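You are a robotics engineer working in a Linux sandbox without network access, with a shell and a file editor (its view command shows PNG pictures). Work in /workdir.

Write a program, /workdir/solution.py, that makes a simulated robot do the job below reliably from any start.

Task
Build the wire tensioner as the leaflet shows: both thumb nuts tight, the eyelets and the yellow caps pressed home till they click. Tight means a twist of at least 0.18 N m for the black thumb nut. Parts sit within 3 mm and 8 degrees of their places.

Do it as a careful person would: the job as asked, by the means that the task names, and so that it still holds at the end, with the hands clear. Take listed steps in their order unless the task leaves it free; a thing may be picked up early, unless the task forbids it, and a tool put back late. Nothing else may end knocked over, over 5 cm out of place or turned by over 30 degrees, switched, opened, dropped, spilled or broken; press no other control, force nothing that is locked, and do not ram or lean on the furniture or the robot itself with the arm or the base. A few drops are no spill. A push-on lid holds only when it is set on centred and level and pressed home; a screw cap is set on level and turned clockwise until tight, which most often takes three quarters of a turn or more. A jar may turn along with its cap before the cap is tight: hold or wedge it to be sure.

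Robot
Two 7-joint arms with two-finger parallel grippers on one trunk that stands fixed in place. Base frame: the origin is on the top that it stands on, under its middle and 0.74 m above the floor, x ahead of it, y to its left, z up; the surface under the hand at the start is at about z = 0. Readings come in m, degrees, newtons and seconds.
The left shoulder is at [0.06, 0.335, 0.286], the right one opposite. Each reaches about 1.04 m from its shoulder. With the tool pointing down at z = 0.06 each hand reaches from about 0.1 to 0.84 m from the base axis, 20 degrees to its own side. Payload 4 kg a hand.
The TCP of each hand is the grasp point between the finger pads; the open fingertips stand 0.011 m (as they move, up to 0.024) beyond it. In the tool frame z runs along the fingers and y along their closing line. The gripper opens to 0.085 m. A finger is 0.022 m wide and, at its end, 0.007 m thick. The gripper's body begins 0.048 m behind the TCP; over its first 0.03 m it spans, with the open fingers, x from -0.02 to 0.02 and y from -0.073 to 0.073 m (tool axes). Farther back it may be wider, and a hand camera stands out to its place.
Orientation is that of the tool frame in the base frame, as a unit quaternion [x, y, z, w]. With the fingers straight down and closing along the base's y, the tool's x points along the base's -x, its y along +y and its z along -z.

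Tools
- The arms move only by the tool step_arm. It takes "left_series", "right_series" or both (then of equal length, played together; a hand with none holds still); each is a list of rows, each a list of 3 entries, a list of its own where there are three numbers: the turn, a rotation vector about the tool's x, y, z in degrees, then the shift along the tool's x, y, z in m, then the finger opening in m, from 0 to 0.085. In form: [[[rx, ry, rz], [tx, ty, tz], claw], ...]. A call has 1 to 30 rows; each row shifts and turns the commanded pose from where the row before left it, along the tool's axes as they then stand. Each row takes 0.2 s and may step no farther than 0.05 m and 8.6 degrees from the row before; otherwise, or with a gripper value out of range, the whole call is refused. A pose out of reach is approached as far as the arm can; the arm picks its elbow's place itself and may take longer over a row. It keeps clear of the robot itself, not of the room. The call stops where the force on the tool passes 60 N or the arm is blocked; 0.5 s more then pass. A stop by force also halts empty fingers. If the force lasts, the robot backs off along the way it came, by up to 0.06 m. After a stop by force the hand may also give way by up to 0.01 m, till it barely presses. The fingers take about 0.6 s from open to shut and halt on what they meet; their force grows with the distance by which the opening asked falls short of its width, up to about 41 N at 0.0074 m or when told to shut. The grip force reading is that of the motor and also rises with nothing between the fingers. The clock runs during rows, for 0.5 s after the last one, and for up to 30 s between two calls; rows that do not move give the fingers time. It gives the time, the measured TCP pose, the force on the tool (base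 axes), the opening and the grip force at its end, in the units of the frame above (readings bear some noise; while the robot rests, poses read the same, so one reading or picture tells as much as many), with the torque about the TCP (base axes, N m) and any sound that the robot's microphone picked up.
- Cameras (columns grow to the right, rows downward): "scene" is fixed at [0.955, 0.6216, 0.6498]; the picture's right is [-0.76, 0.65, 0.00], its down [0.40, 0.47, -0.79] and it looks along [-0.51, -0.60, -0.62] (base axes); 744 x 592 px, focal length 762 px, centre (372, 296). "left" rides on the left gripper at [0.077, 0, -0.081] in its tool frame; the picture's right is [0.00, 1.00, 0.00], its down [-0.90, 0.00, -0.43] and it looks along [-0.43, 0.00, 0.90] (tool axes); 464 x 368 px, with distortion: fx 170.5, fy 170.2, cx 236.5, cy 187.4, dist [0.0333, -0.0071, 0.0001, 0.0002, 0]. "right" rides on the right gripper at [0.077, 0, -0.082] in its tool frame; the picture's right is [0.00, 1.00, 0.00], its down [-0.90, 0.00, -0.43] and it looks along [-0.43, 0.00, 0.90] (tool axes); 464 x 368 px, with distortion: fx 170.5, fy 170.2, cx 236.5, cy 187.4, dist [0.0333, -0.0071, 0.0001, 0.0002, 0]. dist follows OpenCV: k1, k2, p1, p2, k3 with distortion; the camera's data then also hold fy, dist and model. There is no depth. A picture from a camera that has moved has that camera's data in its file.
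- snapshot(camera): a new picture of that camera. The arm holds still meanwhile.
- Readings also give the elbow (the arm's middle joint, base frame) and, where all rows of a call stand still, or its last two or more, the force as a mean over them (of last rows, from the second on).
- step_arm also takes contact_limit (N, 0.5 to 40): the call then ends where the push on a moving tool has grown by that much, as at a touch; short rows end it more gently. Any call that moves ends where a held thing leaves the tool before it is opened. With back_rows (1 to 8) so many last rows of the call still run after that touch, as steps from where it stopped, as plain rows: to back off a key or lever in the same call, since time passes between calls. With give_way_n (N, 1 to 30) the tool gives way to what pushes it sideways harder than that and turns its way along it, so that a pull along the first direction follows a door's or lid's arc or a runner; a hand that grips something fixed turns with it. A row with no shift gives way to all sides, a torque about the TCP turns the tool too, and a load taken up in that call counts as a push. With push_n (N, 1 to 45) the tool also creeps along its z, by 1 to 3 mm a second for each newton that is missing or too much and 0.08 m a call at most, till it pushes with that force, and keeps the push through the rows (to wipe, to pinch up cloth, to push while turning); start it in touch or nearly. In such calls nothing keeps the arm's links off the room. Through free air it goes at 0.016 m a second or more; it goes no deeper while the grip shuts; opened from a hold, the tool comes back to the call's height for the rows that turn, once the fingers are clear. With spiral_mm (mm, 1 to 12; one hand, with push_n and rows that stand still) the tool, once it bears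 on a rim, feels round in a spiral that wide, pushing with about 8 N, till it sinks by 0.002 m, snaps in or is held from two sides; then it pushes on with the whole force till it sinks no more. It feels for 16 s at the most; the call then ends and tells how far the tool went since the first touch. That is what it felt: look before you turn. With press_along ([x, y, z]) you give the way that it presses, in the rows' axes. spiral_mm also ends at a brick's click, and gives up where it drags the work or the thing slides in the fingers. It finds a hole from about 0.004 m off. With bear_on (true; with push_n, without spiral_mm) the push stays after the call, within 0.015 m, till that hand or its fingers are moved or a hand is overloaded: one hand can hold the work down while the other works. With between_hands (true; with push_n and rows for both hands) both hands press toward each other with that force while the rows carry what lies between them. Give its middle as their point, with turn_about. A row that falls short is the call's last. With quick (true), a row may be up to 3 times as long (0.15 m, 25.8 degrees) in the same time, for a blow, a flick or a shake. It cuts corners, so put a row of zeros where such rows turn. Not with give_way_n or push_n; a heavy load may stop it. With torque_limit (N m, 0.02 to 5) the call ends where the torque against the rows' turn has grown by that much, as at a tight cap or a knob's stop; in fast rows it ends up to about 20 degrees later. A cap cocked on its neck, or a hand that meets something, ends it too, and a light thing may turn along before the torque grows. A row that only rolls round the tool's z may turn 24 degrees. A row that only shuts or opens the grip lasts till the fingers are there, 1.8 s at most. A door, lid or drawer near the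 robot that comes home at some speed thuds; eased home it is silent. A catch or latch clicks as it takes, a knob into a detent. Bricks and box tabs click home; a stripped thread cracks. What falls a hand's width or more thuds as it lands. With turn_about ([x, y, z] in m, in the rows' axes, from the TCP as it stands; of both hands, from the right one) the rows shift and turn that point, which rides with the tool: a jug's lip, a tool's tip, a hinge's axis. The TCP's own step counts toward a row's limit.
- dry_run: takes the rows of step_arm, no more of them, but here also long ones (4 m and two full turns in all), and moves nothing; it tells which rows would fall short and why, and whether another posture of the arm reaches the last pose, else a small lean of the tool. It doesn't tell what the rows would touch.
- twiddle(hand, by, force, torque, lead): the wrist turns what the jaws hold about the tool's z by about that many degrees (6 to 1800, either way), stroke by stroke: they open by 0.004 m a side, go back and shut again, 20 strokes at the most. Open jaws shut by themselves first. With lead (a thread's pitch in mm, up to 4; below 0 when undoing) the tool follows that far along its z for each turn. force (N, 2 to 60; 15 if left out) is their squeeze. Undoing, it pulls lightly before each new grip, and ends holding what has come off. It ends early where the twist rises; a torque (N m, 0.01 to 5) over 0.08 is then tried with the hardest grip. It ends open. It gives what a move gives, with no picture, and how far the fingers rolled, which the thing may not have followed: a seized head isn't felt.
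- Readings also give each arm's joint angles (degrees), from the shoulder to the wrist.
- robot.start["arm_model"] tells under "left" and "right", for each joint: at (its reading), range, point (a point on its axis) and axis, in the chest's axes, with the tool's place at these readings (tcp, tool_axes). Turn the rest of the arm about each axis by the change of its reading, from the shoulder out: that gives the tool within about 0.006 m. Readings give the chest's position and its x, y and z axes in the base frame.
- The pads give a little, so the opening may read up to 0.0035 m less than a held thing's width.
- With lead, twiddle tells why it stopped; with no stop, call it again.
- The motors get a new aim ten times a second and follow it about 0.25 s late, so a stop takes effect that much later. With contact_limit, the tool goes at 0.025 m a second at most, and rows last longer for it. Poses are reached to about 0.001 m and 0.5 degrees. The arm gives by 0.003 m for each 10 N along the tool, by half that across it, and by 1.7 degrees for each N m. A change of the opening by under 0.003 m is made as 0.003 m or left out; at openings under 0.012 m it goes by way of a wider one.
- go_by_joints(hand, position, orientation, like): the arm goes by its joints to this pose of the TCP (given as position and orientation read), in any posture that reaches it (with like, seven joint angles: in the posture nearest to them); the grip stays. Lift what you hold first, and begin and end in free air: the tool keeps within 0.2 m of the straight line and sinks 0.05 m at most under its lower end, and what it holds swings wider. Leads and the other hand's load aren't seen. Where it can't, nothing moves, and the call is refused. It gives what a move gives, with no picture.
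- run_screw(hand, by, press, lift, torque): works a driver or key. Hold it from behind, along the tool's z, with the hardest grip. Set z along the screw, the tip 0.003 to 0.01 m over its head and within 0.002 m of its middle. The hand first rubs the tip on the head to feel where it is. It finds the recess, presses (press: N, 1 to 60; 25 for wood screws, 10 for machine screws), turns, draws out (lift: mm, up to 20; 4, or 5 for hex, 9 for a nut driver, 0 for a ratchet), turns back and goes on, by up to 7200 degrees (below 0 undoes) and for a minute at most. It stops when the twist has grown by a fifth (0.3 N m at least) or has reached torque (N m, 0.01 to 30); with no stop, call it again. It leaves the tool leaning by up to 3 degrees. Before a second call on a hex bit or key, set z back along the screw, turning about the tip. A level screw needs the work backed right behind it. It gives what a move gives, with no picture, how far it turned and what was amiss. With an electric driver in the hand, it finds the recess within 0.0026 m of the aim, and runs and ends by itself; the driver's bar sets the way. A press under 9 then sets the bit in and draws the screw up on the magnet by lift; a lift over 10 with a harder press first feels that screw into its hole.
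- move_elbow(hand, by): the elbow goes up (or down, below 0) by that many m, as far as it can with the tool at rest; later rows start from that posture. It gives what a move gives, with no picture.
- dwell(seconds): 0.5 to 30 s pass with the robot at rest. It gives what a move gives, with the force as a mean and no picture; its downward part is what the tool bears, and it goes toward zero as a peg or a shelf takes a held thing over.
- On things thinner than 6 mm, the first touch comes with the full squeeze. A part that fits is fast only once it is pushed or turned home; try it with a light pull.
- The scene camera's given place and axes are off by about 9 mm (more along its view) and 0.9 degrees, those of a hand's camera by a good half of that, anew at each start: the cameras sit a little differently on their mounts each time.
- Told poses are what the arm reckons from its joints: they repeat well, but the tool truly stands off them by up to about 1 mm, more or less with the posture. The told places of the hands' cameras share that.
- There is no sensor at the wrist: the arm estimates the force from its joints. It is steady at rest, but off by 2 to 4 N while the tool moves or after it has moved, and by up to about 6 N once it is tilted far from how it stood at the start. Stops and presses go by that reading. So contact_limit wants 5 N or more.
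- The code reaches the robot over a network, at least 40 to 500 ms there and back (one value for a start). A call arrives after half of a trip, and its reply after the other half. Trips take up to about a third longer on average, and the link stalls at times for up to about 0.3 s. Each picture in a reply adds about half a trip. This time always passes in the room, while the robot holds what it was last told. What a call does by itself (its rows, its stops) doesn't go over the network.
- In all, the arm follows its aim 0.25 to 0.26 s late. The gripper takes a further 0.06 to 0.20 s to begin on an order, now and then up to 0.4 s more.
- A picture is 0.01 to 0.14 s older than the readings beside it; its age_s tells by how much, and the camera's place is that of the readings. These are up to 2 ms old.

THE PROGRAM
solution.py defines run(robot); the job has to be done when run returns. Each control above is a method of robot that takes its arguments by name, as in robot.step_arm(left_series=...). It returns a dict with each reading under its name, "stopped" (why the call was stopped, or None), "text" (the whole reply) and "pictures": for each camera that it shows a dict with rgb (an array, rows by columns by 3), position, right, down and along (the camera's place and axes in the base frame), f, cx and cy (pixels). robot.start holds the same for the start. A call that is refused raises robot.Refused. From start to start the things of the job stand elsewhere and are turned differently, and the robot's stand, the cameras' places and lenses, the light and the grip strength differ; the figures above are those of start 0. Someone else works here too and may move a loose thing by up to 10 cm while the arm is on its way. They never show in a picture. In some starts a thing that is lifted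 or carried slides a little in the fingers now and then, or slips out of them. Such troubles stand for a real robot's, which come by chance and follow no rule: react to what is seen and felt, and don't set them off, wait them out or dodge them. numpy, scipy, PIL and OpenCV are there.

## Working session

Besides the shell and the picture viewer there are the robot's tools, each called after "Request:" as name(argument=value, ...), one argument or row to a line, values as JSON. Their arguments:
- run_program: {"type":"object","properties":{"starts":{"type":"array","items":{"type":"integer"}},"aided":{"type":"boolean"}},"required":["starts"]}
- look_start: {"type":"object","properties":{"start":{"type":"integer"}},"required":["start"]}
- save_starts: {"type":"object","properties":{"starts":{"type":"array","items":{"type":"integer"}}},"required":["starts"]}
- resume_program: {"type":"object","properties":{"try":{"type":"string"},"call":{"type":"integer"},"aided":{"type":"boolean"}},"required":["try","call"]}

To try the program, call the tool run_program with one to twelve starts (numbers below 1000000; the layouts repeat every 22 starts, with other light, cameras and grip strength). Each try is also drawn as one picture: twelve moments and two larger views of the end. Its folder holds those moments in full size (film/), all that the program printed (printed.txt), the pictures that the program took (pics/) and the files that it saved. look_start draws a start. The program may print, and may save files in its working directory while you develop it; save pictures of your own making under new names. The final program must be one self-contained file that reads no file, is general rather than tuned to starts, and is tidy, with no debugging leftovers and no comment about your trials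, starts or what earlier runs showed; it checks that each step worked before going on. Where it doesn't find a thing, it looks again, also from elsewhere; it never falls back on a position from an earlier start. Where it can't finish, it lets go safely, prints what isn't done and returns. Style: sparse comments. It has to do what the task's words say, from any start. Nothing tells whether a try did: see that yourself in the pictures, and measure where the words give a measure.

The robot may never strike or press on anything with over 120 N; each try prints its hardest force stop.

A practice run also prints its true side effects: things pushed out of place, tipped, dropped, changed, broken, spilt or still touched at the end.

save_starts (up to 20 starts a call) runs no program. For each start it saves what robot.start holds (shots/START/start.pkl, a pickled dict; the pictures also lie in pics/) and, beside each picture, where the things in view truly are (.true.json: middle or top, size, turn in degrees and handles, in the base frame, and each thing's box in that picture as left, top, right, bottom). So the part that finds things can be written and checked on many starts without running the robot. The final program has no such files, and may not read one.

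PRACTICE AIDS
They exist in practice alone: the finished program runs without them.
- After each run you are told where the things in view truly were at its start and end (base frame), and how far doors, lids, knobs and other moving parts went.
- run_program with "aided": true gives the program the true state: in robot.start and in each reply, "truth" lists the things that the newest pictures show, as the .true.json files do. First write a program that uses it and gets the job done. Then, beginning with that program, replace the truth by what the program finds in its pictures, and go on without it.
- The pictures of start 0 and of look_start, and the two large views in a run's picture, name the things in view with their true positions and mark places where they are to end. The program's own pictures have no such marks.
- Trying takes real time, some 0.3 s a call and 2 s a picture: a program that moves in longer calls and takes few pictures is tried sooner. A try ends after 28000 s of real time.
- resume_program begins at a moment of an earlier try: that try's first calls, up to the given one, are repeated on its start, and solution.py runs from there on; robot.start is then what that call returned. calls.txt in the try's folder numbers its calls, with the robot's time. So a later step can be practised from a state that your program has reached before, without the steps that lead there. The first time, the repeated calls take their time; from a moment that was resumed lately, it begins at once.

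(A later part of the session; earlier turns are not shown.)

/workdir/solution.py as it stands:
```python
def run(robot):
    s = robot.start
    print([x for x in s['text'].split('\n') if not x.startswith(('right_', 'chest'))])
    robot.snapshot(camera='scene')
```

Request:
resume_program(
  try="058_start237",
  call=102,
)

```text
start 237: the program ran to its end; ended at 137 s after 1 calls; force stops 0; side effects: wt eyelet is still touched; picture: runs/060_start237/film.png
truly, at the start (base frame, m): tensioner plate middle [0.536, -0.167, 0.029], turned -143.0 degrees; steel pressure disc middle [0.546, 0.023, 0.004], turned 108.0 degrees; white wiper pad middle [0.404, 0.071, 0.005], turned 28.0 degrees; white wiper pad middle [0.295, -0.236, 0.005], turned -167.0 degrees; steel pressure disc middle [0.343, 0.112, 0.004], turned 96.0 degrees; tension wheel middle [0.283, -0.11, 0.008], turned 4.0 degrees; orange dancer arm middle [0.758, -0.226, 0.016], turned 60.0 degrees; pink guide pulley middle [0.522, 0.151, 0.006], turned 154.0 degrees; pink guide pulley middle [0.837, -0.169, 0.006], turned 171.0 degrees; black thumb nut middle [0.45, 0.166, 0.008], turned 101.0 degrees; black thumb nut middle [0.341, 0.056, 0.008], turned 68.0 degrees; yellow retaining cap middle [0.764, 0.203, 0.007], turned -177.0 degrees; yellow retaining cap middle [0.456, 0.063, 0.007], turned 73.0 degrees; yellow retaining cap middle [0.753, -0.123, 0.007], turned 79.0 degrees; red wire eyelet middle [0.622, 0.032, 0.007], turned -14.0 degrees; red wire eyelet middle [0.931, 0.083, 0.007], turned -90.0 degrees
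truly, at the end (base frame, m): tensioner plate middle [0.536, -0.167, 0.029], turned -142.0 degrees; steel pressure disc middle [0.546, 0.023, 0.004], turned 108.0 degrees; white wiper pad middle [0.404, 0.071, 0.005], turned 28.0 degrees; white wiper pad middle [0.295, -0.236, 0.005], turned -167.0 degrees; steel pressure disc middle [0.343, 0.112, 0.004], turned 96.0 degrees; tension wheel middle [0.283, -0.11, 0.008], turned 4.0 degrees; orange dancer arm middle [0.758, -0.226, 0.016], turned 60.0 degrees; pink guide pulley middle [0.522, 0.151, 0.006], turned 154.0 degrees; pink guide pulley middle [0.837, -0.169, 0.006], turned 171.0 degrees; black thumb nut middle [0.45, 0.166, 0.008], turned 101.0 degrees; black thumb nut middle [0.341, 0.056, 0.008], turned 68.0 degrees; yellow retaining cap middle [0.764, 0.203, 0.007], turned -177.0 degrees; yellow retaining cap middle [0.456, 0.063, 0.007], turned 73.0 degrees; yellow retaining cap middle [0.753, -0.123, 0.007], turned 79.0 degrees; red wire eyelet middle [0.619, -0.059, 0.023], turned -142.0 degrees; red wire eyelet middle [0.931, 0.087, 0.202], turned -146.0 degrees
['time: 136.4', 'left_position: [0.9217, 0.0875, 0.2197]', 'left_orientation: [0.924, 0.001, 0.383, -0.001]', 'left_ft_force: [-3.0, 0.1, 1.0]', 'left_wrist_torque: [-0.07, -0.31, -0.06]', 'left_opening: 0.0401', 'left_grasp_force: 31.8', 'left_joint angles: [18.0, 63.6, -10.8, 33.5, 34.6, 43.7, -36.0]', 'left_elbow: [0.4199, 0.2189, 0.4739]', "left joints allow a turn about the tool's z of: [220.0, -150.0]"]
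```

Request:
resume_program(
  try="058_start237",
  call=103,
)

```text
start 237: the program ran to its end; ended at 144 s after 1 calls; force stops 0; side effects: wt eyelet is still touched; wt eyelet does not stay where it was left; pressed on cell tensioner with the arm or base; picture: runs/061_start237/film.png
truly, at the start (base frame, m): tensioner plate middle [0.536, -0.167, 0.029], turned -143.0 degrees; steel pressure disc middle [0.546, 0.023, 0.004], turned 108.0 degrees; white wiper pad middle [0.404, 0.071, 0.005], turned 28.0 degrees; white wiper pad middle [0.295, -0.236, 0.005], turned -167.0 degrees; steel pressure disc middle [0.343, 0.112, 0.004], turned 96.0 degrees; tension wheel middle [0.283, -0.11, 0.008], turned 4.0 degrees; orange dancer arm middle [0.758, -0.226, 0.016], turned 60.0 degrees; pink guide pulley middle [0.522, 0.151, 0.006], turned 154.0 degrees; pink guide pulley middle [0.837, -0.169, 0.006], turned 171.0 degrees; black thumb nut middle [0.45, 0.166, 0.008], turned 101.0 degrees; black thumb nut middle [0.341, 0.056, 0.008], turned 68.0 degrees; yellow retaining cap middle [0.764, 0.203, 0.007], turned -177.0 degrees; yellow retaining cap middle [0.456, 0.063, 0.007], turned 73.0 degrees; yellow retaining cap middle [0.753, -0.123, 0.007], turned 79.0 degrees; red wire eyelet middle [0.622, 0.032, 0.007], turned -14.0 degrees; red wire eyelet middle [0.931, 0.083, 0.007], turned -90.0 degrees
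truly, at the end (base frame, m): tensioner plate middle [0.536, -0.167, 0.029], turned -142.0 degrees; steel pressure disc middle [0.546, 0.023, 0.004], turned 108.0 degrees; white wiper pad middle [0.404, 0.071, 0.005], turned 28.0 degrees; white wiper pad middle [0.295, -0.236, 0.005], turned -167.0 degrees; steel pressure disc middle [0.343, 0.112, 0.004], turned 96.0 degrees; tension wheel middle [0.283, -0.11, 0.008], turned 4.0 degrees; orange dancer arm middle [0.758, -0.226, 0.016], turned 60.0 degrees; pink guide pulley middle [0.522, 0.151, 0.006], turned 154.0 degrees; pink guide pulley middle [0.837, -0.169, 0.006], turned 171.0 degrees; black thumb nut middle [0.45, 0.166, 0.008], turned 101.0 degrees; black thumb nut middle [0.341, 0.056, 0.008], turned 68.0 degrees; yellow retaining cap middle [0.764, 0.203, 0.007], turned -177.0 degrees; yellow retaining cap middle [0.456, 0.063, 0.007], turned 73.0 degrees; yellow retaining cap middle [0.753, -0.123, 0.007], turned 79.0 degrees; red wire eyelet middle [0.619, -0.059, 0.023], turned -142.0 degrees; red wire eyelet middle [0.715, 0.038, 0.171], turned -165.0 degrees
['time: 142.7', 'left_position: [0.71, 0.0502, 0.1902]', 'left_orientation: [0.779, -0.488, 0.34, 0.2]', 'left_ft_force: [-4.6, -14.4, 13.7]', 'left_wrist_torque: [1.76, 0.01, 0.89]', 'left_opening: 0.0401', 'left_grasp_force: 31.8', 'left_joint angles: [-12.3, 51.4, -39.5, 79.7, -15.1, 27.5, 68.8]', 'left_elbow: [0.3779, 0.4059, 0.5509]', 'the left upper arm leant on something, up to 76 N', 'hardest press of base, trunk or arm so far: 70 N', 'stops so far: 1', 'stopped (left hand): the arm was blocked (upper arm on something outside); the commanded pose is now the measured one']
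```

Request:
resume_program(
  try="058_start237",
  call=105,
)

```text
start 237: the program ran to its end; ended at 147 s after 1 calls; force stops 0; side effects: wt eyelet is still touched; picture: runs/062_start237/film.png
truly, at the start (base frame, m): tensioner plate middle [0.536, -0.167, 0.029], turned -143.0 degrees; steel pressure disc middle [0.546, 0.023, 0.004], turned 108.0 degrees; white wiper pad middle [0.404, 0.071, 0.005], turned 28.0 degrees; white wiper pad middle [0.295, -0.236, 0.005], turned -167.0 degrees; steel pressure disc middle [0.343, 0.112, 0.004], turned 96.0 degrees; tension wheel middle [0.283, -0.11, 0.008], turned 4.0 degrees; orange dancer arm middle [0.758, -0.226, 0.016], turned 60.0 degrees; pink guide pulley middle [0.522, 0.151, 0.006], turned 154.0 degrees; pink guide pulley middle [0.837, -0.169, 0.006], turned 171.0 degrees; black thumb nut middle [0.45, 0.166, 0.008], turned 101.0 degrees; black thumb nut middle [0.341, 0.056, 0.008], turned 68.0 degrees; yellow retaining cap middle [0.764, 0.203, 0.007], turned -177.0 degrees; yellow retaining cap middle [0.456, 0.063, 0.007], turned 73.0 degrees; yellow retaining cap middle [0.753, -0.123, 0.007], turned 79.0 degrees; red wire eyelet middle [0.622, 0.032, 0.007], turned -14.0 degrees; red wire eyelet middle [0.931, 0.083, 0.007], turned -90.0 degrees
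truly, at the end (base frame, m): tensioner plate middle [0.536, -0.167, 0.029], turned -142.0 degrees; steel pressure disc middle [0.546, 0.023, 0.004], turned 108.0 degrees; white wiper pad middle [0.404, 0.071, 0.005], turned 28.0 degrees; white wiper pad middle [0.295, -0.236, 0.005], turned -167.0 degrees; steel pressure disc middle [0.343, 0.112, 0.004], turned 96.0 degrees; tension wheel middle [0.283, -0.11, 0.008], turned 4.0 degrees; orange dancer arm middle [0.758, -0.226, 0.016], turned 60.0 degrees; pink guide pulley middle [0.522, 0.151, 0.006], turned 154.0 degrees; pink guide pulley middle [0.837, -0.169, 0.006], turned 171.0 degrees; black thumb nut middle [0.45, 0.166, 0.008], turned 101.0 degrees; black thumb nut middle [0.341, 0.056, 0.008], turned 68.0 degrees; yellow retaining cap middle [0.764, 0.203, 0.007], turned -177.0 degrees; yellow retaining cap middle [0.456, 0.063, 0.007], turned 73.0 degrees; yellow retaining cap middle [0.753, -0.123, 0.007], turned 79.0 degrees; red wire eyelet middle [0.619, -0.059, 0.023], turned -142.0 degrees; red wire eyelet middle [0.714, 0.026, 0.179], turned -174.0 degrees
['time: 144.6', 'left_position: [0.7157, 0.0672, 0.1739]', 'left_orientation: [0.777, -0.501, 0.336, 0.178]', 'left_ft_force: [0.7, 8.4, -1.0]', 'left_wrist_torque: [-0.61, -0.27, -0.46]', 'left_opening: 0.0401', 'left_grasp_force: 31.8', 'left_joint angles: [-12.1, 51.8, -37.4, 79.7, -14.8, 27.2, 71.5]', 'left_elbow: [0.3789, 0.4049, 0.5489]', "left joints allow a turn about the tool's z of: [160.0, -280.0]", 'the left upper arm leant on something, up to 100 N', 'hardest press of base, trunk or arm so far: 92 N', 'stops so far: 2', 'stopped in row 1 (left hand): the arm was blocked (upper arm on something outside); the commanded pose is now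 the measured one']
```

View /workdir/runs/059_start237/pics/000_scene.png

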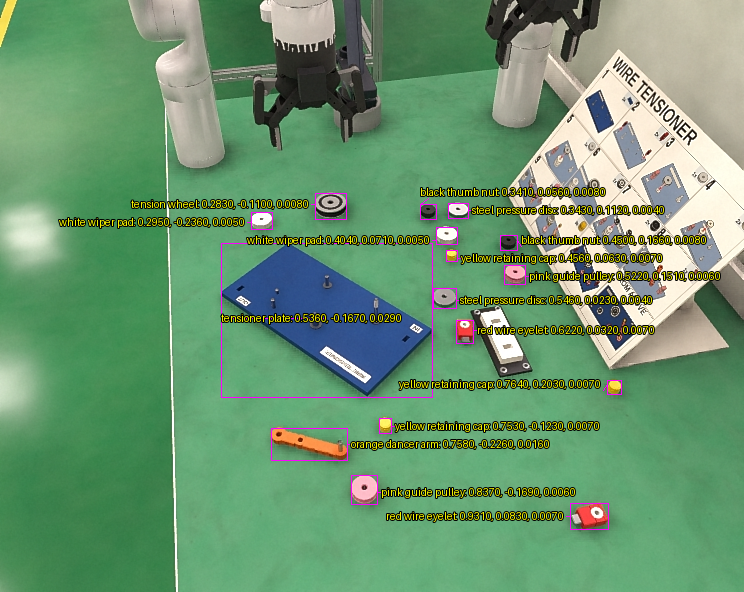

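```bash
cd /workdir; cp solution_ok058.py solution.py; for f in $(grep -l go_by_joints runs/0[2-5]*/calls.txt); do echo -n "$(dirname $f | cut -c6-):$(grep go_by_joints $f | awk '{printf "%d ", $2}') "; done; echo; grep -h -A1 "go_by_joints" runs/0[3-5]*/log.txt | grep go_by | cut -c1-170 | head -40; cat fake.py | head -150; cat fk.sh
```

```text
023_start3:5  023_start5:6  023_start7:5  027_start7:5  028_start47:6  028_start48:5  028_start50:7  028_start57:6  028_start58:5 168  028_start59:63  028_start60:150  028_start99:7  030_start2:159  031_start63:6 209 885  031_start65:6  031_start66:1423  031_start68:133  031_start70:189  031_start79:6  031_start80:5 264  031_start82:5  033_start82:5  034_start82:5  035_start0:374  035_start2:380  035_start5:6  036_start0:340  036_start1:224  036_start3:5  036_start4:88 292  036_start5:6 258  036_start6:5  036_start7:5  036_start8:5  036_start9:7 441  037_start111:287  037_start112:7 144  037_start116:6  037_start118:5  037_start123:7  037_start124:5 216  037_start126:70  037_start128:1376  037_start129:7 193 859  037_start130:161  037_start131:122  039_start138:5  039_start146:148  039_start147:68  039_start148:69  039_start151:5 173 807  039_start153:5  040_start155:246  040_start156:5 150  040_start157:5  040_start164:184  040_start166:6  040_start170:5 77  041_start187:6  041_start188:5 179  041_start189:5  041_start190:155  041_start191:69  041_start193:162 1261  041_start195:156  041_start196:107  047_start3:5  048_start2:364 1153  048_start20:179  048_start7:5  049_start203:5  049_start206:5  049_start208:225  049_start209:6 156 913 1336  050_start209:6 156  051_start209:6 156  052_start209:6 156  053_start211:6  053_start212:154  053_start213:69  053_start214:66  053_start216:5  053_start217:6 221 852  053_start218:157  053_start231:5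  056_start222:145  056_start223:5  056_start224:155  056_start228:5  056_start229:7  056_start230:186  056_start232:5  056_start233:8  057_start202:142 191 275  057_start224:153  057_start50:7  058_start234:136  058_start235:66 120  058_start236:5 79  058_start237:143  058_start239:5 224  058_start240:160  058_start244:6 163  058_start245:5  
[88 159s]     go_by_joints {} (613.2,-29.5,220.1 y-61.0) F [1.0, 0.6, -0.9] op 0.022 q [20, 33, -2, 96, -65, 29, 93] []
[3 6s]     go_by_joints {} (429.3,-333.6,247.7 y154.2) F [-1.7, 0.1, -0.2] op 0.0851 q [-2, 12, -2, 104, 0, 64, 154] []
[120 209s]     go_by_joints {} (662.8,-7.3,220.2 y0.5) F [1.2, 0.0, 1.5] op 0.022 q [44, 38, 0, 96, 89, 35, -118] []
[336 886s]     go_by_joints {} (465.6,126.9,219.8 y-120.0) F [0.6, -0.9, 0.6] op 0.0148 q [4, 33, -3, 89, -31, 76, 126] []
[3 6s]     go_by_joints {} (444.2,314.7,332.7 y-156.9) F [-0.4, -1.0, -2.9] op 0.0853 q [1, 10, -2, 90, 0, 79, 154] []
[567 1424s]     go_by_joints {} (484.7,-60.1,220.5 y135.1) F [0.1, -0.5, 1.5] op 0.0148 q [8, 50, -4, 67, -37, 95, 131] []
[75 133s]     go_by_joints {} (659.6,-3.8,219.7 y-0.1) F [-0.5, -1.7, 0.9] op 0.0221 q [44, 38, 0, 97, 90, 34, -119] []
[84 190s]     go_by_joints {} (376.6,211.7,219.5 y14.6) F [-1.4, -0.3, 0.9] op 0.035 q [81, 38, 0, 96, 76, 51, -122] []
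[3 7s]     go_by_joints {} (375.1,-266.1,341.4 y165.9) F [-1.2, -0.6, -0.4] op 0.0853 q [20, 2, 9, 99, 0, 80, 155] []
[3 5s]     go_by_joints {} (406.8,-212.3,345.6 y172.9) F [-0.6, 1.4, 0.0] op 0.085 q [16, 8, -3, 91, 0, 81, 154] []
[136 265s]     go_by_joints {} (563.5,-4.4,219.7 y179.1) F [-2.6, -0.8, 1.1] op 0.0218 q [44, 29, -2, 95, 44, 37, 104] []
[3 6s]     go_by_joints {} (410.0,209.6,312.7 y-173.8) F [1.9, -0.9, 0.0] op 0.0851 q [17, 9, -2, 96, 1, 76, 154] []
[158 341s]     go_by_joints {} (430.4,-16.3,219.5 y91.6) F [2.6, -0.4, 0.0] op 0.0248 q [12, 26, 1, 114, -68, 55, 130] []
[105 224s]     go_by_joints {} (338.6,262.2,219.7 y30.4) F [1.7, 0.9, 0.4] op 0.0156 q [82, 35, 1, 96, 75, 37, -109] []
[3 6s]     go_by_joints {} (439.8,320.1,318.4 y-155.8) F [0.4, 0.2, 0.4] op 0.0852 q [0, 10, -2, 93, 0, 77, 154] []
[34 89s]     go_by_joints {} (345.5,-66.9,220.7 y-10.6) F [2.0, 3.5, 2.2] op 0.0161 q [80, 24, -1, 120, 76, 48, -131] []
[139 293s]     go_by_joints {} (308.0,-8.4,219.4 y32.2) F [-0.5, 5.8, 2.4] op 0.0316 q [84, 34, 1, 99, 44, 79, -138] []
[4 6s]     go_by_joints {} (472.7,-268.7,265.1 y163.1) F [0.2, 1.0, -0.3] op 0.0853 q [7, 17, -2, 94, 1, 69, 154] []
[127 259s]     go_by_joints {} (210.2,-245.4,219.9 y-111.2) F [0.5, 0.0, -0.7] op 0.0313 q [54, 30, -3, 106, -78, 39, 118] []
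[3 6s]     go_by_joints {} (428.2,335.5,333.7 y-153.4) F [-1.0, -1.4, 0.1] op 0.0852 q [-5, 8, -4, 93, 1, 79, 154] []
[3 6s]     go_by_joints {} (400.0,226.4,309.7 y-171.6) F [-0.3, 0.4, -1.0] op 0.0853 q [14, 7, -3, 98, 0, 74, 154] []
[3 6s]     go_by_joints {} (464.9,280.4,238.6 y-161.7) F [0.2, -0.9, -0.9] op 0.0851 q [7, 17, 0, 99, 0, 64, 155] []
[3 8s]     go_by_joints {} (402.4,365.7,343.4 y-148.6) F [0.8, -0.1, 0.2] op 0.0852 q [-4, 4, 3, 95, 0, 80, 155] []
[197 442s]     go_by_joints {} (375.4,-53.9,219.8 y3.7) F [-0.5, 2.1, 1.0] op 0.0156 q [79, 29, 0, 110, 65, 57, -128] []
[149 288s]     go_by_joints {} (310.8,-215.3,220.0 y-14.9) F [-2.1, 0.8, -1.6] op 0.0416 q [88, 36, 2, 95, 65, 53, -116] []
[4 7s]     go_by_joints {} (472.6,-268.5,276.8 y163.1) F [1.1, 0.8, -1.1] op 0.0851 q [6, 17, -3, 92, 1, 71, 154] []
[81 144s]     go_by_joints {} (660.4,-5.2,219.8 y-0.4) F [-2.7, 0.2, 0.5] op 0.022 q [44, 38, 0, 97, 91, 34, -119] []
[3 6s]     go_by_joints {} (398.3,229.2,333.2 y-171.1) F [-0.6, -0.9, -1.2] op 0.0851 q [16, 6, 0, 95, 0, 79, 155] []
[3 5s]     go_by_joints {} (490.5,363.5,239.1 y159.1) F [-3.0, -1.3, 0.8] op 0.0853 q [-3, 20, 2, 95, -1, 65, -154] []
[3 7s]     go_by_joints {} (446.2,-309.8,259.7 y157.4) F [-1.0, -1.0, -0.6] op 0.0852 q [1, 14, -2, 100, 1, 66, 154] []
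[3 6s]     go_by_joints {} (474.6,-265.5,300.9 y163.2) F [1.0, 1.8, -1.0] op 0.085 q [7, 16, -2, 89, 1, 75, 154] []
[118 216s]     go_by_joints {} (563.8,-4.8,220.5 y179.8) F [1.3, 2.0, -0.2] op 0.0218 q [44, 29, -1, 96, 43, 37, 104] []
[24 70s]     go_by_joints {} (591.0,-37.7,219.7 y70.1) F [1.1, 1.2, -0.4] op 0.0354 q [7, 34, -3, 101, -72, 44, 116] []
[657 1376s]     go_by_joints {} (-81.5,265.0,219.9 y150.1) F [-0.1, -0.6, -2.2] op 0.0288 q [102, 46, -2, 54, 1, 81, 46] []
[3 8s]     go_by_joints {} (420.6,-345.1,310.9 y152.0) F [-0.7, 0.5, 2.6] op 0.0851 q [-2, 8, 1, 97, 0, 75, 155] []
[96 193s]     go_by_joints {} (659.8,-5.1,220.1 y0.6) F [-2.2, -0.9, -1.0] op 0.0221 q [45, 38, 1, 96, 89, 34, -119] []
[285 859s]     go_by_joints {} (464.7,126.9,220.7 y-119.7) F [1.0, -2.6, -3.0] op 0.0147 q [4, 33, -2, 89, -31, 76, 126] []
[92 161s]     go_by_joints {} (563.4,-4.3,219.5 y-179.8) F [-0.3, 0.6, 2.6] op 0.022 q [44, 29, -1, 96, 44, 36, 104] []
[47 122s]     go_by_joints {} (278.3,-149.7,220.2 y-1.0) F [0.7, -1.9, -0.1] op 0.0347 q [93, 36, 1, 96, 57, 66, -125] []
[3 5s]     go_by_joints {} (453.0,357.8,282.2 y159.3) F [0.4, 0.4, 1.1] op 0.0851 q [-4, 13, 1, 96, 0, 70, -154] []
"""A rough local stand-in for the robot, to shake out the logic."""
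import pickle,sys,time,json,importlib
import numpy as np, cv2
from numpy.linalg import inv,norm
from scipy.spatial.transform import Rotation
import vt
from vt import frame,carry,raised,nudge,block,cylinder,MM,KINDS,STEPS,Chain,View,distance_to,gap,turn
from tr import truth
COL={'eyelet':(215,35,35),'disc':(165,168,170),'pad':(245,245,240),'wheel':(190,190,190),'nut':(48,48,50),'lever':(240,130,40),'pulley':(245,160,190),'cap':(245,210,40)}
import os
DROP=float(os.environ.get('DROP',0))
class Obj:
    drops=0
    def __init__(s,kind,pose): s.kind,s.pose,s.step,s.home,s.turned=kind,pose,None,False,0
    def parts(s):
        K=KINDS[s.kind]; out=[(p,COL[s.kind]) for p in K.prisms]
        if s.kind=='eyelet': out+=[(cylinder(-10,0,7,0,13),(240,240,240))]; out[1]=(out[1][0],(170,170,170))
        if s.kind=='lever': out+=[(cylinder(-41.5,0,3.5,-.05,10.05),(60,35,15)),(cylinder(-11.5,0,3.2,-.05,8.05),(60,35,15))]; out[3]=(out[3][0],(150,150,150))
        if K.is_round: out+=[(cylinder(0,0,3.3,-.05,K.height*1e3+(.05 if s.kind!='cap' else -5)),(60,60,60) if s.kind!='nut' else (15,15,15))]
        return out
def cast(o,d,p):
    x,y,a,b,r,z0,z1=p; o=o-(x,y,0)
    with np.errstate(all='ignore'):
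        t0,t1=(z0-o[2])/d[...,2],(z1-o[2])/d[...,2]; lo,hi=np.minimum(t0,t1),np.maximum(t0,t1); top=lo.copy()
        if r:
            A=d[...,0]**2+d[...,1]**2; B=o[0]*d[...,0]+o[1]*d[...,1]; D=np.sqrt(B*B-A*(o[0]**2+o[1]**2-r*r))
            lo=np.maximum(lo,(-B-D)/A); hi=np.minimum(hi,(-B+D)/A)
        else:
            for k,h in((0,a),(1,b)):
                t0,t1=(-h-o[k])/d[...,k],(h-o[k])/d[...,k]; lo=np.maximum(lo,np.minimum(t0,t1)); hi=np.minimum(hi,np.maximum(t0,t1))
        return np.where((lo<hi)&(lo>0),lo,np.inf),lo==top
class Fake:
    class Refused(Exception): pass
    def __init__(s,n,trouble=0,seed=0):
        s.rng=np.random.default_rng(n+1000*seed); s.trouble=trouble; s.start=st=pickle.load(open(f'shots/{n}/start.pkl','rb')); s.t=0; s.calls=0; s.pics=0; s.bad=[]; s.text=[]
        T=truth(n); s.objs=[]; s.off={p:s.rng.normal(0,.0007,2) for p in STEPS}
        s.leaflet=vt.find_leaflet([View(p) for p in st['pictures'].values()])
        for t in T:
            k=t['name'].split()[-1].replace('arm','lever'); P=frame(*t['centre'][:2],.0055*(k=='eyelet' and t['centre'][2]>.01),t['yaw'])
            if k=='plate': s.plate=P
            elif k!='leaflet': s.objs.append(Obj(k,P))
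        for k in KINDS:
            while sum(o.kind==k for o in s.objs)<sum(p.kind==k for p in STEPS): s.objs.append(Obj(k,s.freeplace(s.plate[:3,3],.3)))
        s.ch={h:Chain(st['arm_model'][h],frame(*st['chest position'])) for h in('left','right')}
        s.q={h:np.radians(st[h+'_joint angles']) for h in s.ch}; s.cmd={h:s.tool(h) for h in s.ch}; s.open={h:.085 for h in s.ch}; s.held={h:None for h in s.ch}; s.f={h:0. for h in s.ch}
        s.cam={h:inv(s.tool(h))@View(st['pictures'][h]).told for h in s.ch}; s.err={h:np.r_[s.rng.normal(0,.002,3),s.rng.normal(0,.004,3)] for h in s.ch}; s.rays={}
    def freeplace(s,c,r,skip=None):
        b=vt.Bench(); b.leaflet=s.leaflet
        while True:
            p=c*(1,1,0)+np.r_[s.rng.uniform(-r,r,2),0]
            if distance_to([(o.pose,KINDS[o.kind].prisms,0) for o in s.objs if o is not skip]+[(s.plate,vt.PLATE,0)]+b.fixtures(),p)>.055 and p[0]>.05: return frame(*p,s.rng.uniform(0,360))
            r*=1.01
    def clear(s,o,P):
        c=carry(P,vt.corners(KINDS[o.kind].prisms)); on=distance_to([(s.plate,vt.PLATE[:1],0)],c*(1,1,0)+(0,0,.006))<0
        return (c[:,2]-.012*on).min()
    def settle(s,o):
        K=KINDS[o.kind]; up=o.pose[2,:3]; mid=frame(z=K.height/2)
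        ups=[np.array([0,0,1.]),np.array([0,0,-1.])]+([up*(1,1,0)/(norm(up[:2])+1e-9)] if K.is_round else [np.array([0,1.,0]),np.array([0,-1.,0])])
        u=max(ups,key=lambda u:u@up-.2*(u[2]==0)-2*(o.kind=='lever' and u[2]<0)); R=frame(); R[:3,:3]=Rotation.align_vectors([up],[u])[0].as_matrix()
        P=o.pose@mid@R@frame(roll=180*(K.reversible and u[2]<0))@inv(mid); u=abs(u) if K.reversible else u; o.pose=raised(P,-s.clear(o,P)); u[2]<1 and print('   * lies',round(np.degrees(np.arccos(o.pose[2,2].clip(-1,1)))))
    def tumble(s,o):
        P=s.freeplace(o.pose[:3,3],.05,o)
        if s.rng.random()<.3 and o.kind not in('lever','wheel'): P=s.plate@frame(*[(-.1,.02),(-.03,-.04),(.1,-.04),(-.05,.05)][s.rng.integers(4)]); print('   * on the plate')
        P[:3,:3]=Rotation.random(None,s.rng).as_matrix(); o.pose=P; s.settle(o); os.environ.get('LOG') and print('   * at',(carry(o.pose,np.array([[0,0,.006]]))[0]*1e3).round())
    def tool(s,h): return s.ch[h].forward(s.q[h][None])[0][0]
    def reply(s,stopped=None,**k):
        s.calls+=1; r=dict(stopped=stopped,text='\n'.join(s.text),time=s.t,pictures={}); s.text=[]
        for h in s.ch:
            T=s.tool(h); r.update({h+'_position':T[:3,3].round(4).tolist(),h+'_orientation':Rotation.from_matrix(T[:3,:3]).as_quat().round(3).tolist(),h+'_joint angles':np.degrees(s.q[h]).round(1).tolist(),h+'_ft_force':[0,0,s.f[h]],h+'_opening':s.open[h],h+'_grasp_force':0})
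        r.update(k); return r
    def scenery(s):
        L=s.leaflet; face=L@frame(pitch=-55)
        out=[(s.plate,p,(25,60,150) if i==0 else (150,150,150)) for i,p in enumerate(vt.PLATE)]+[(s.plate,p+(0,0,0,0,0,-1e-4,5e-5),(235,235,235)) for p in vt.LABELS]
        out+=[(face,block(161.5,0,323,420,-2,0),(235,235,230))]+[(face,block(x,y,30,60,-1,.1),(90,130,210)) for x in(45,135,225) for y in(-155,-52,52,155)]
        b=vt.Bench(); b.leaflet=L
        out+=[(P,p,(170,170,170)) for P,ps,_ in vt.ROBOT+b.fixtures()[-1:] for p in ps]
        out+=[(o.pose,p,c) for o in s.objs for p,c in o.parts()]
        for h in s.ch:
            T=s.tool(h); w=s.open[h]*500; e=vt.tip_length(s.open[h])*1e3
            out+=[(T,block(0,y*(w+3.5),22,7,e-38,e),(40,40,40)) for y in(-1,1)]+[(T,block(0,y*(w+12),24,14,-80,e-8),(40,40,40)) for y in(-1,1)]+[(T,block(0,0,40,130,-130,-48),(40,40,40)),(T,cylinder(0,0,46,-330,-130),(220,220,220))]
            out+=[(P,ps[0]*(1,1,1,1,.8,1,1),(220,220,220)) for P,ps,_ in s.ch[h].solids(s.q[h])[1:]]
        return out
    def snapshot(s,camera):
        s.pics+=1; s.t+=.4; p=dict(s.start['pictures'][camera]); v=View(p); H,W=v.image.shape[:2]; S=2 if camera!='scene' else 1
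        if camera!='scene':
            told=s.tool(camera)@s.cam[camera]; p.update(position=told[:3,3],right=told[:3,0],down=told[:3,1],along=told[:3,2]); v.pose=told@nudge(s.err[camera])
        if camera not in s.rays:
            u,w=np.meshgrid((np.arange(W*S)+.5)/S-.5,(np.arange(H*S)+.5)/S-.5); K=np.array([[v.focal[0],0,v.centre[0]],[0,v.focal[1],v.centre[1]],[0,0,1]])
            f=cv2.undistortPoints(np.stack([u,w],-1).reshape(-1,1,2),K,v.lens).reshape(H*S,W*S,2); s.rays[camera]=np.dstack([f,np.ones((H*S,W*S))]).astype(np.float32)
        R=s.rays[camera]; dz=R@v.pose[2,:3].astype(np.float32)
        depth=np.where(dz<-1e-3,-v.pose[2,3]/np.minimum(dz,-1e-3),1e3).astype(np.float32); im=np.empty((H*S,W*S,3),np.float32); im[:]=(60,145,100)
        for P,pr,c in s.scenery():
            x,y,a,b,r,z0,z1=pr; n=2 if max(a,b,z1-z0)<.04 else 7
            pts=carry(P,np.c_[tuple(vt.grid(np.linspace(x-a-r,x+a+r,n),np.linspace(y-b-r,y+b+r,n),np.linspace(z0,z1,n)))]); px=v.project(pts); ok=px[:,0]>-9e3
            if not ok.any(): continue
            lo,hi=((px.min(0)-4)*S).astype(int).clip(0),((px.max(0)+4)*S).astype(int).clip(0)
            if not ok.all():
                if not v.shows(px,-60).any(): continue
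                lo,hi=(0,0),(W*S,H*S)
            sl=np.s_[lo[1]:hi[1],lo[0]:hi[0]]; M=(inv(P)@v.pose).astype(np.float32)
            if not depth[sl].size: continue
            t,top=cast(M[:3,3].astype(float),R[sl]@M[:3,:3].T,pr); hit=t<depth[sl]; depth[sl][hit]=t[hit]; im[sl][hit]=np.where(top[hit,None],1,.8)*c
        im=cv2.GaussianBlur(cv2.resize(im,(W,H),interpolation=cv2.INTER_AREA),(0,0),.5)+s.rng.normal(0,2,(H,W,3)); p['rgb']=im.clip(0,255).astype(np.uint8); s.last=p['rgb']
        return s.reply(pictures={camera:p})
    def seat(s,st): return s.plate@(vt.LEVER_SEAT@st.seat if st.on_lever else st.seat)
    def support(s,o,P):
        """lowest allowed shift down for the held part, and the step it is on"""
        if KINDS[o.kind].is_round and KINDS[o.kind].reversible and P[2,2]<0: P=P@frame(z=KINDS[o.kind].height,roll=180)
        if o.step: return (P[2,3]-s.seat(o.step)[2,3]-(0 if o.home else o.step.rest)),o.step,0
        for st in STEPS:
            S=s.seat(st)
            if o.kind=='eyelet' and S[:3,2]@P[:3,2]<0: S=S@KINDS['eyelet'].turns[1]
            if st.kind==o.kind and not any(b.step is st for b in s.objs) and norm(S[:2,3]-P[:2,3])<.01 and abs(S[2,2]-(abs(P[2,2]) if KINDS[o.kind].reversible else P[2,2]))<.03+.07*(o.kind=='eyelet'):
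                e=norm(S[:2,3]-P[:2,3]+s.off[st]); h=P[2,3]-S[2,3]
                return (h-(st.entry-.00125 if o.kind=='pad' else st.rest),st,e) if e<.0012 or o.pose[2,3]-S[2,3]<st.entry-.0011 else (h-st.entry,None,e)
        return s.clear(o,P),None,0
    def track(s,h,q,a,b):
        for T in vt.line(a,b,.02):
            for _ in range(3):
                C,pts,ax=s.ch[h].forward(q[None]); e=np.r_[T[:3,3]-C[0,:3,3],Rotation.from_matrix(T[:3,:3]@C[0,:3,:3].T).as_rotvec()]; J=np.c_[np.cross(ax[0],C[0,:3,3]-pts[0]),ax[0]]
                q=np.clip(q+(J@np.linalg.solve(J.T@J+1e-5*np.eye(6),e)).clip(-.3,.3),*s.ch[h].limits)
        return q
    def row(s,T,r): return T@nudge(np.r_[r[1],np.radians(r[0])])
    def dry_run(s,**k):
        (h,rows),=[(n[:-7],v) for n,v in k.items()]; assert len(rows)<=30; q,T=s.q[h],s.cmd[h]
        for r in rows:
            N=s.row(T,r); q=s.track(h,q,T,N); T=N
            if gap(s.ch[h].forward(q[None])[0][0],T)>.003: return dict(text='would fall short')
        return dict(text='every row is in reach')
    def check(s,h):
        b=vt.Bench(); b.leaflet=s.leaflet; o='left' if h=='right' else 'right'; c,r=s.ch[h].spheres(s.q[h][None],vt.hand_spheres(s.open[h])); T=s.tool(h)
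        groups={'fix':b.fixtures(),'arm':s.ch[o].solids(s.q[o]),'plate':[(s.plate,vt.PLATE,0)],'thing':[(x.pose,KINDS[x.kind].prisms,0) for x in s.objs if not(s.held[h] and s.held[h][0] is x) and gap(x.pose,T)<.2 and not (x.step and s.open[h]<.002)]}
        for n,g in groups.items():
            d=(distance_to([(P,p,0) for P,p,_ in g],c)-r).min()
            if d<-.002: s.bad.append((round(s.t),h,n,round(float(d)*1e3)))
    def claw(s,h,w):
        T=s.tool(h)
        if s.held[h]:
            o=s.held[h][0]
            if w>s.open[h]:
                s.held[h]=None; s.open[h]=w; d,st,e=s.support(o,o.pose)
                if st and d<.003: o.step=st; o.pose=raised(s.seat(st),0 if o.home or not st.rest else st.rest)
                else:
                    if d>.003 or e: s.bad.append((round(s.t),'dropped',o.kind,round(d*1e3)))
                    s.settle(o)
            return
        if w<s.open[h]-.002:
            e=vt.tip_length(.02); x,z,y=np.meshgrid(np.linspace(-.011,.011,9),np.linspace(e-.03,e,21),np.linspace(-s.open[h]/2,s.open[h]/2,171),indexing='ij'); pts=np.stack([x,y,z],-1)
            for o in s.objs:
                if gap(o.pose,T)<.09 and (not o.step or o.kind=='nut' and gap(o.pose,T)<.04):
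#!/bin/bash
# usage: fk.sh starts...
cd /workdir; a=(); b=(); i=0; for n in "$@"; do if ((i++%2)); then b+=($n); else a+=($n); fi; done
python fake.py "${a[@]}" > f0.txt 2>&1 & python fake.py "${b[@]}" > f1.txt 2>&1; wait
cat f0.txt f1.txt | grep -v "^==\|is built" | cut -c1-150 | sed "s,the \(.*\) slipped out of the fingers,SLIP \1,; s,needs another grip,regrip," | uniq -c | awk '{$1=($1>1?"x"$1:"")}1' | awk '{printf "%s;", $0; if ($1=="RESULT") print ""}'
```

```bash
cd /workdir; ls; wc -l src/*; cmp solution.py solution_ok058.py && echo same
```

```text
a.png
a0.txt
a1.txt
a2.txt
after.txt
am.py
b0.txt
b1.txt
b2.txt
ba.py
before.txt
bg
build.sh
c0.txt
c1.txt
cal11.pkl
cal_res0.pkl
cal_res1.pkl
caps.pkl
col.pkl
cs.py
det.pkl
det.txt
devlog.py
e.txt
e1.py
e10.py
e11.py
e12.py
e13.py
e14.py
e15.py
e2.py
e3.py
e4.py
e4h.py
e5.py
e6.py
e7.py
e8.py
e9.py
ed.py
endcrop.py
exp1.py
exp2.py
exp3.py
eye.py
eyz.py
f0.txt
f1.txt
fa.txt
fake.py
fall.txt
fb.txt
fc.txt
fk.sh
g0.txt
g1.txt
h0.txt
h1.txt
hard.txt
l0.txt
l1.txt
l15.txt
l17.txt
l2.txt
l21.txt
l3.txt
lastpics.py
latecrop.py
ld.py
lie.py
lie_t.py
log.txt
m.png
m1.png
mont.py
ns.py
p.py
p1.py
pics
postcrop.py
put.py
rect.py
rp.py
runs
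sharp.npy
shim.py
shots
smp.py
smp_cache.pkl
solution.py
solution_ok041.py
solution_ok056.py
solution_ok058.py
src
src_041
src_046
src_049
src_053
src_057
src_ctx10
src_ctx11
src_ctx12
src_ctx7
src_ctx8
src_ctx9
src_old
start0
summ.py
t1.py
t2.py
t_124.py
t_127.py
t_15.py
t_15b.py
t_15c.py
t_196.py
t_196b.py
t_224.py
t_3.py
t_57.py
t_c1.py
t_c2.py
t_c3.py
t_c4.py
t_cal.py
t_cal2.py
t_cal3.py
t_col.py
t_col2.py
t_col3.py
t_col4.py
t_col5.py
t_d1.py
t_d2.py
t_dabs.py
t_dbg.py
t_det.py
t_e.py
t_ey.py
t_feas.py
t_fix.py
t_foot.py
t_fp.py
t_fp2.py
t_fp3.py
t_g.py
t_h.py
t_hem.py
t_hem2.py
t_l17.py
t_leaf.py
t_load.py
t_n.py
t_n2.py
t_over.py
t_pl.py
t_pl2.py
t_pr.py
t_r.py
t_rep.py
t_rng.py
t_sharp.py
t_sight.py
t_slip.py
t_t.py
t_tone.py
t_un.py
t_v.py
t_v45.py
t_w.py
t_way.py
t_way2.py
t_why.py
tr.py
v
vis0.py
vt.py
vt_old.py
vw.py
x1.py
x10.py
x11.py
x12.py
x13.py
x2.py
x3.py
x4.py
x5.py
x6.py
x7.py
x9.py
x9h.py
xl.py
   365 src/a_geometry.py
   446 src/b_vision.py
   303 src/c_arm.py
   159 src/d_bench.py
   817 src/e_job.py
  2090 total
same
```

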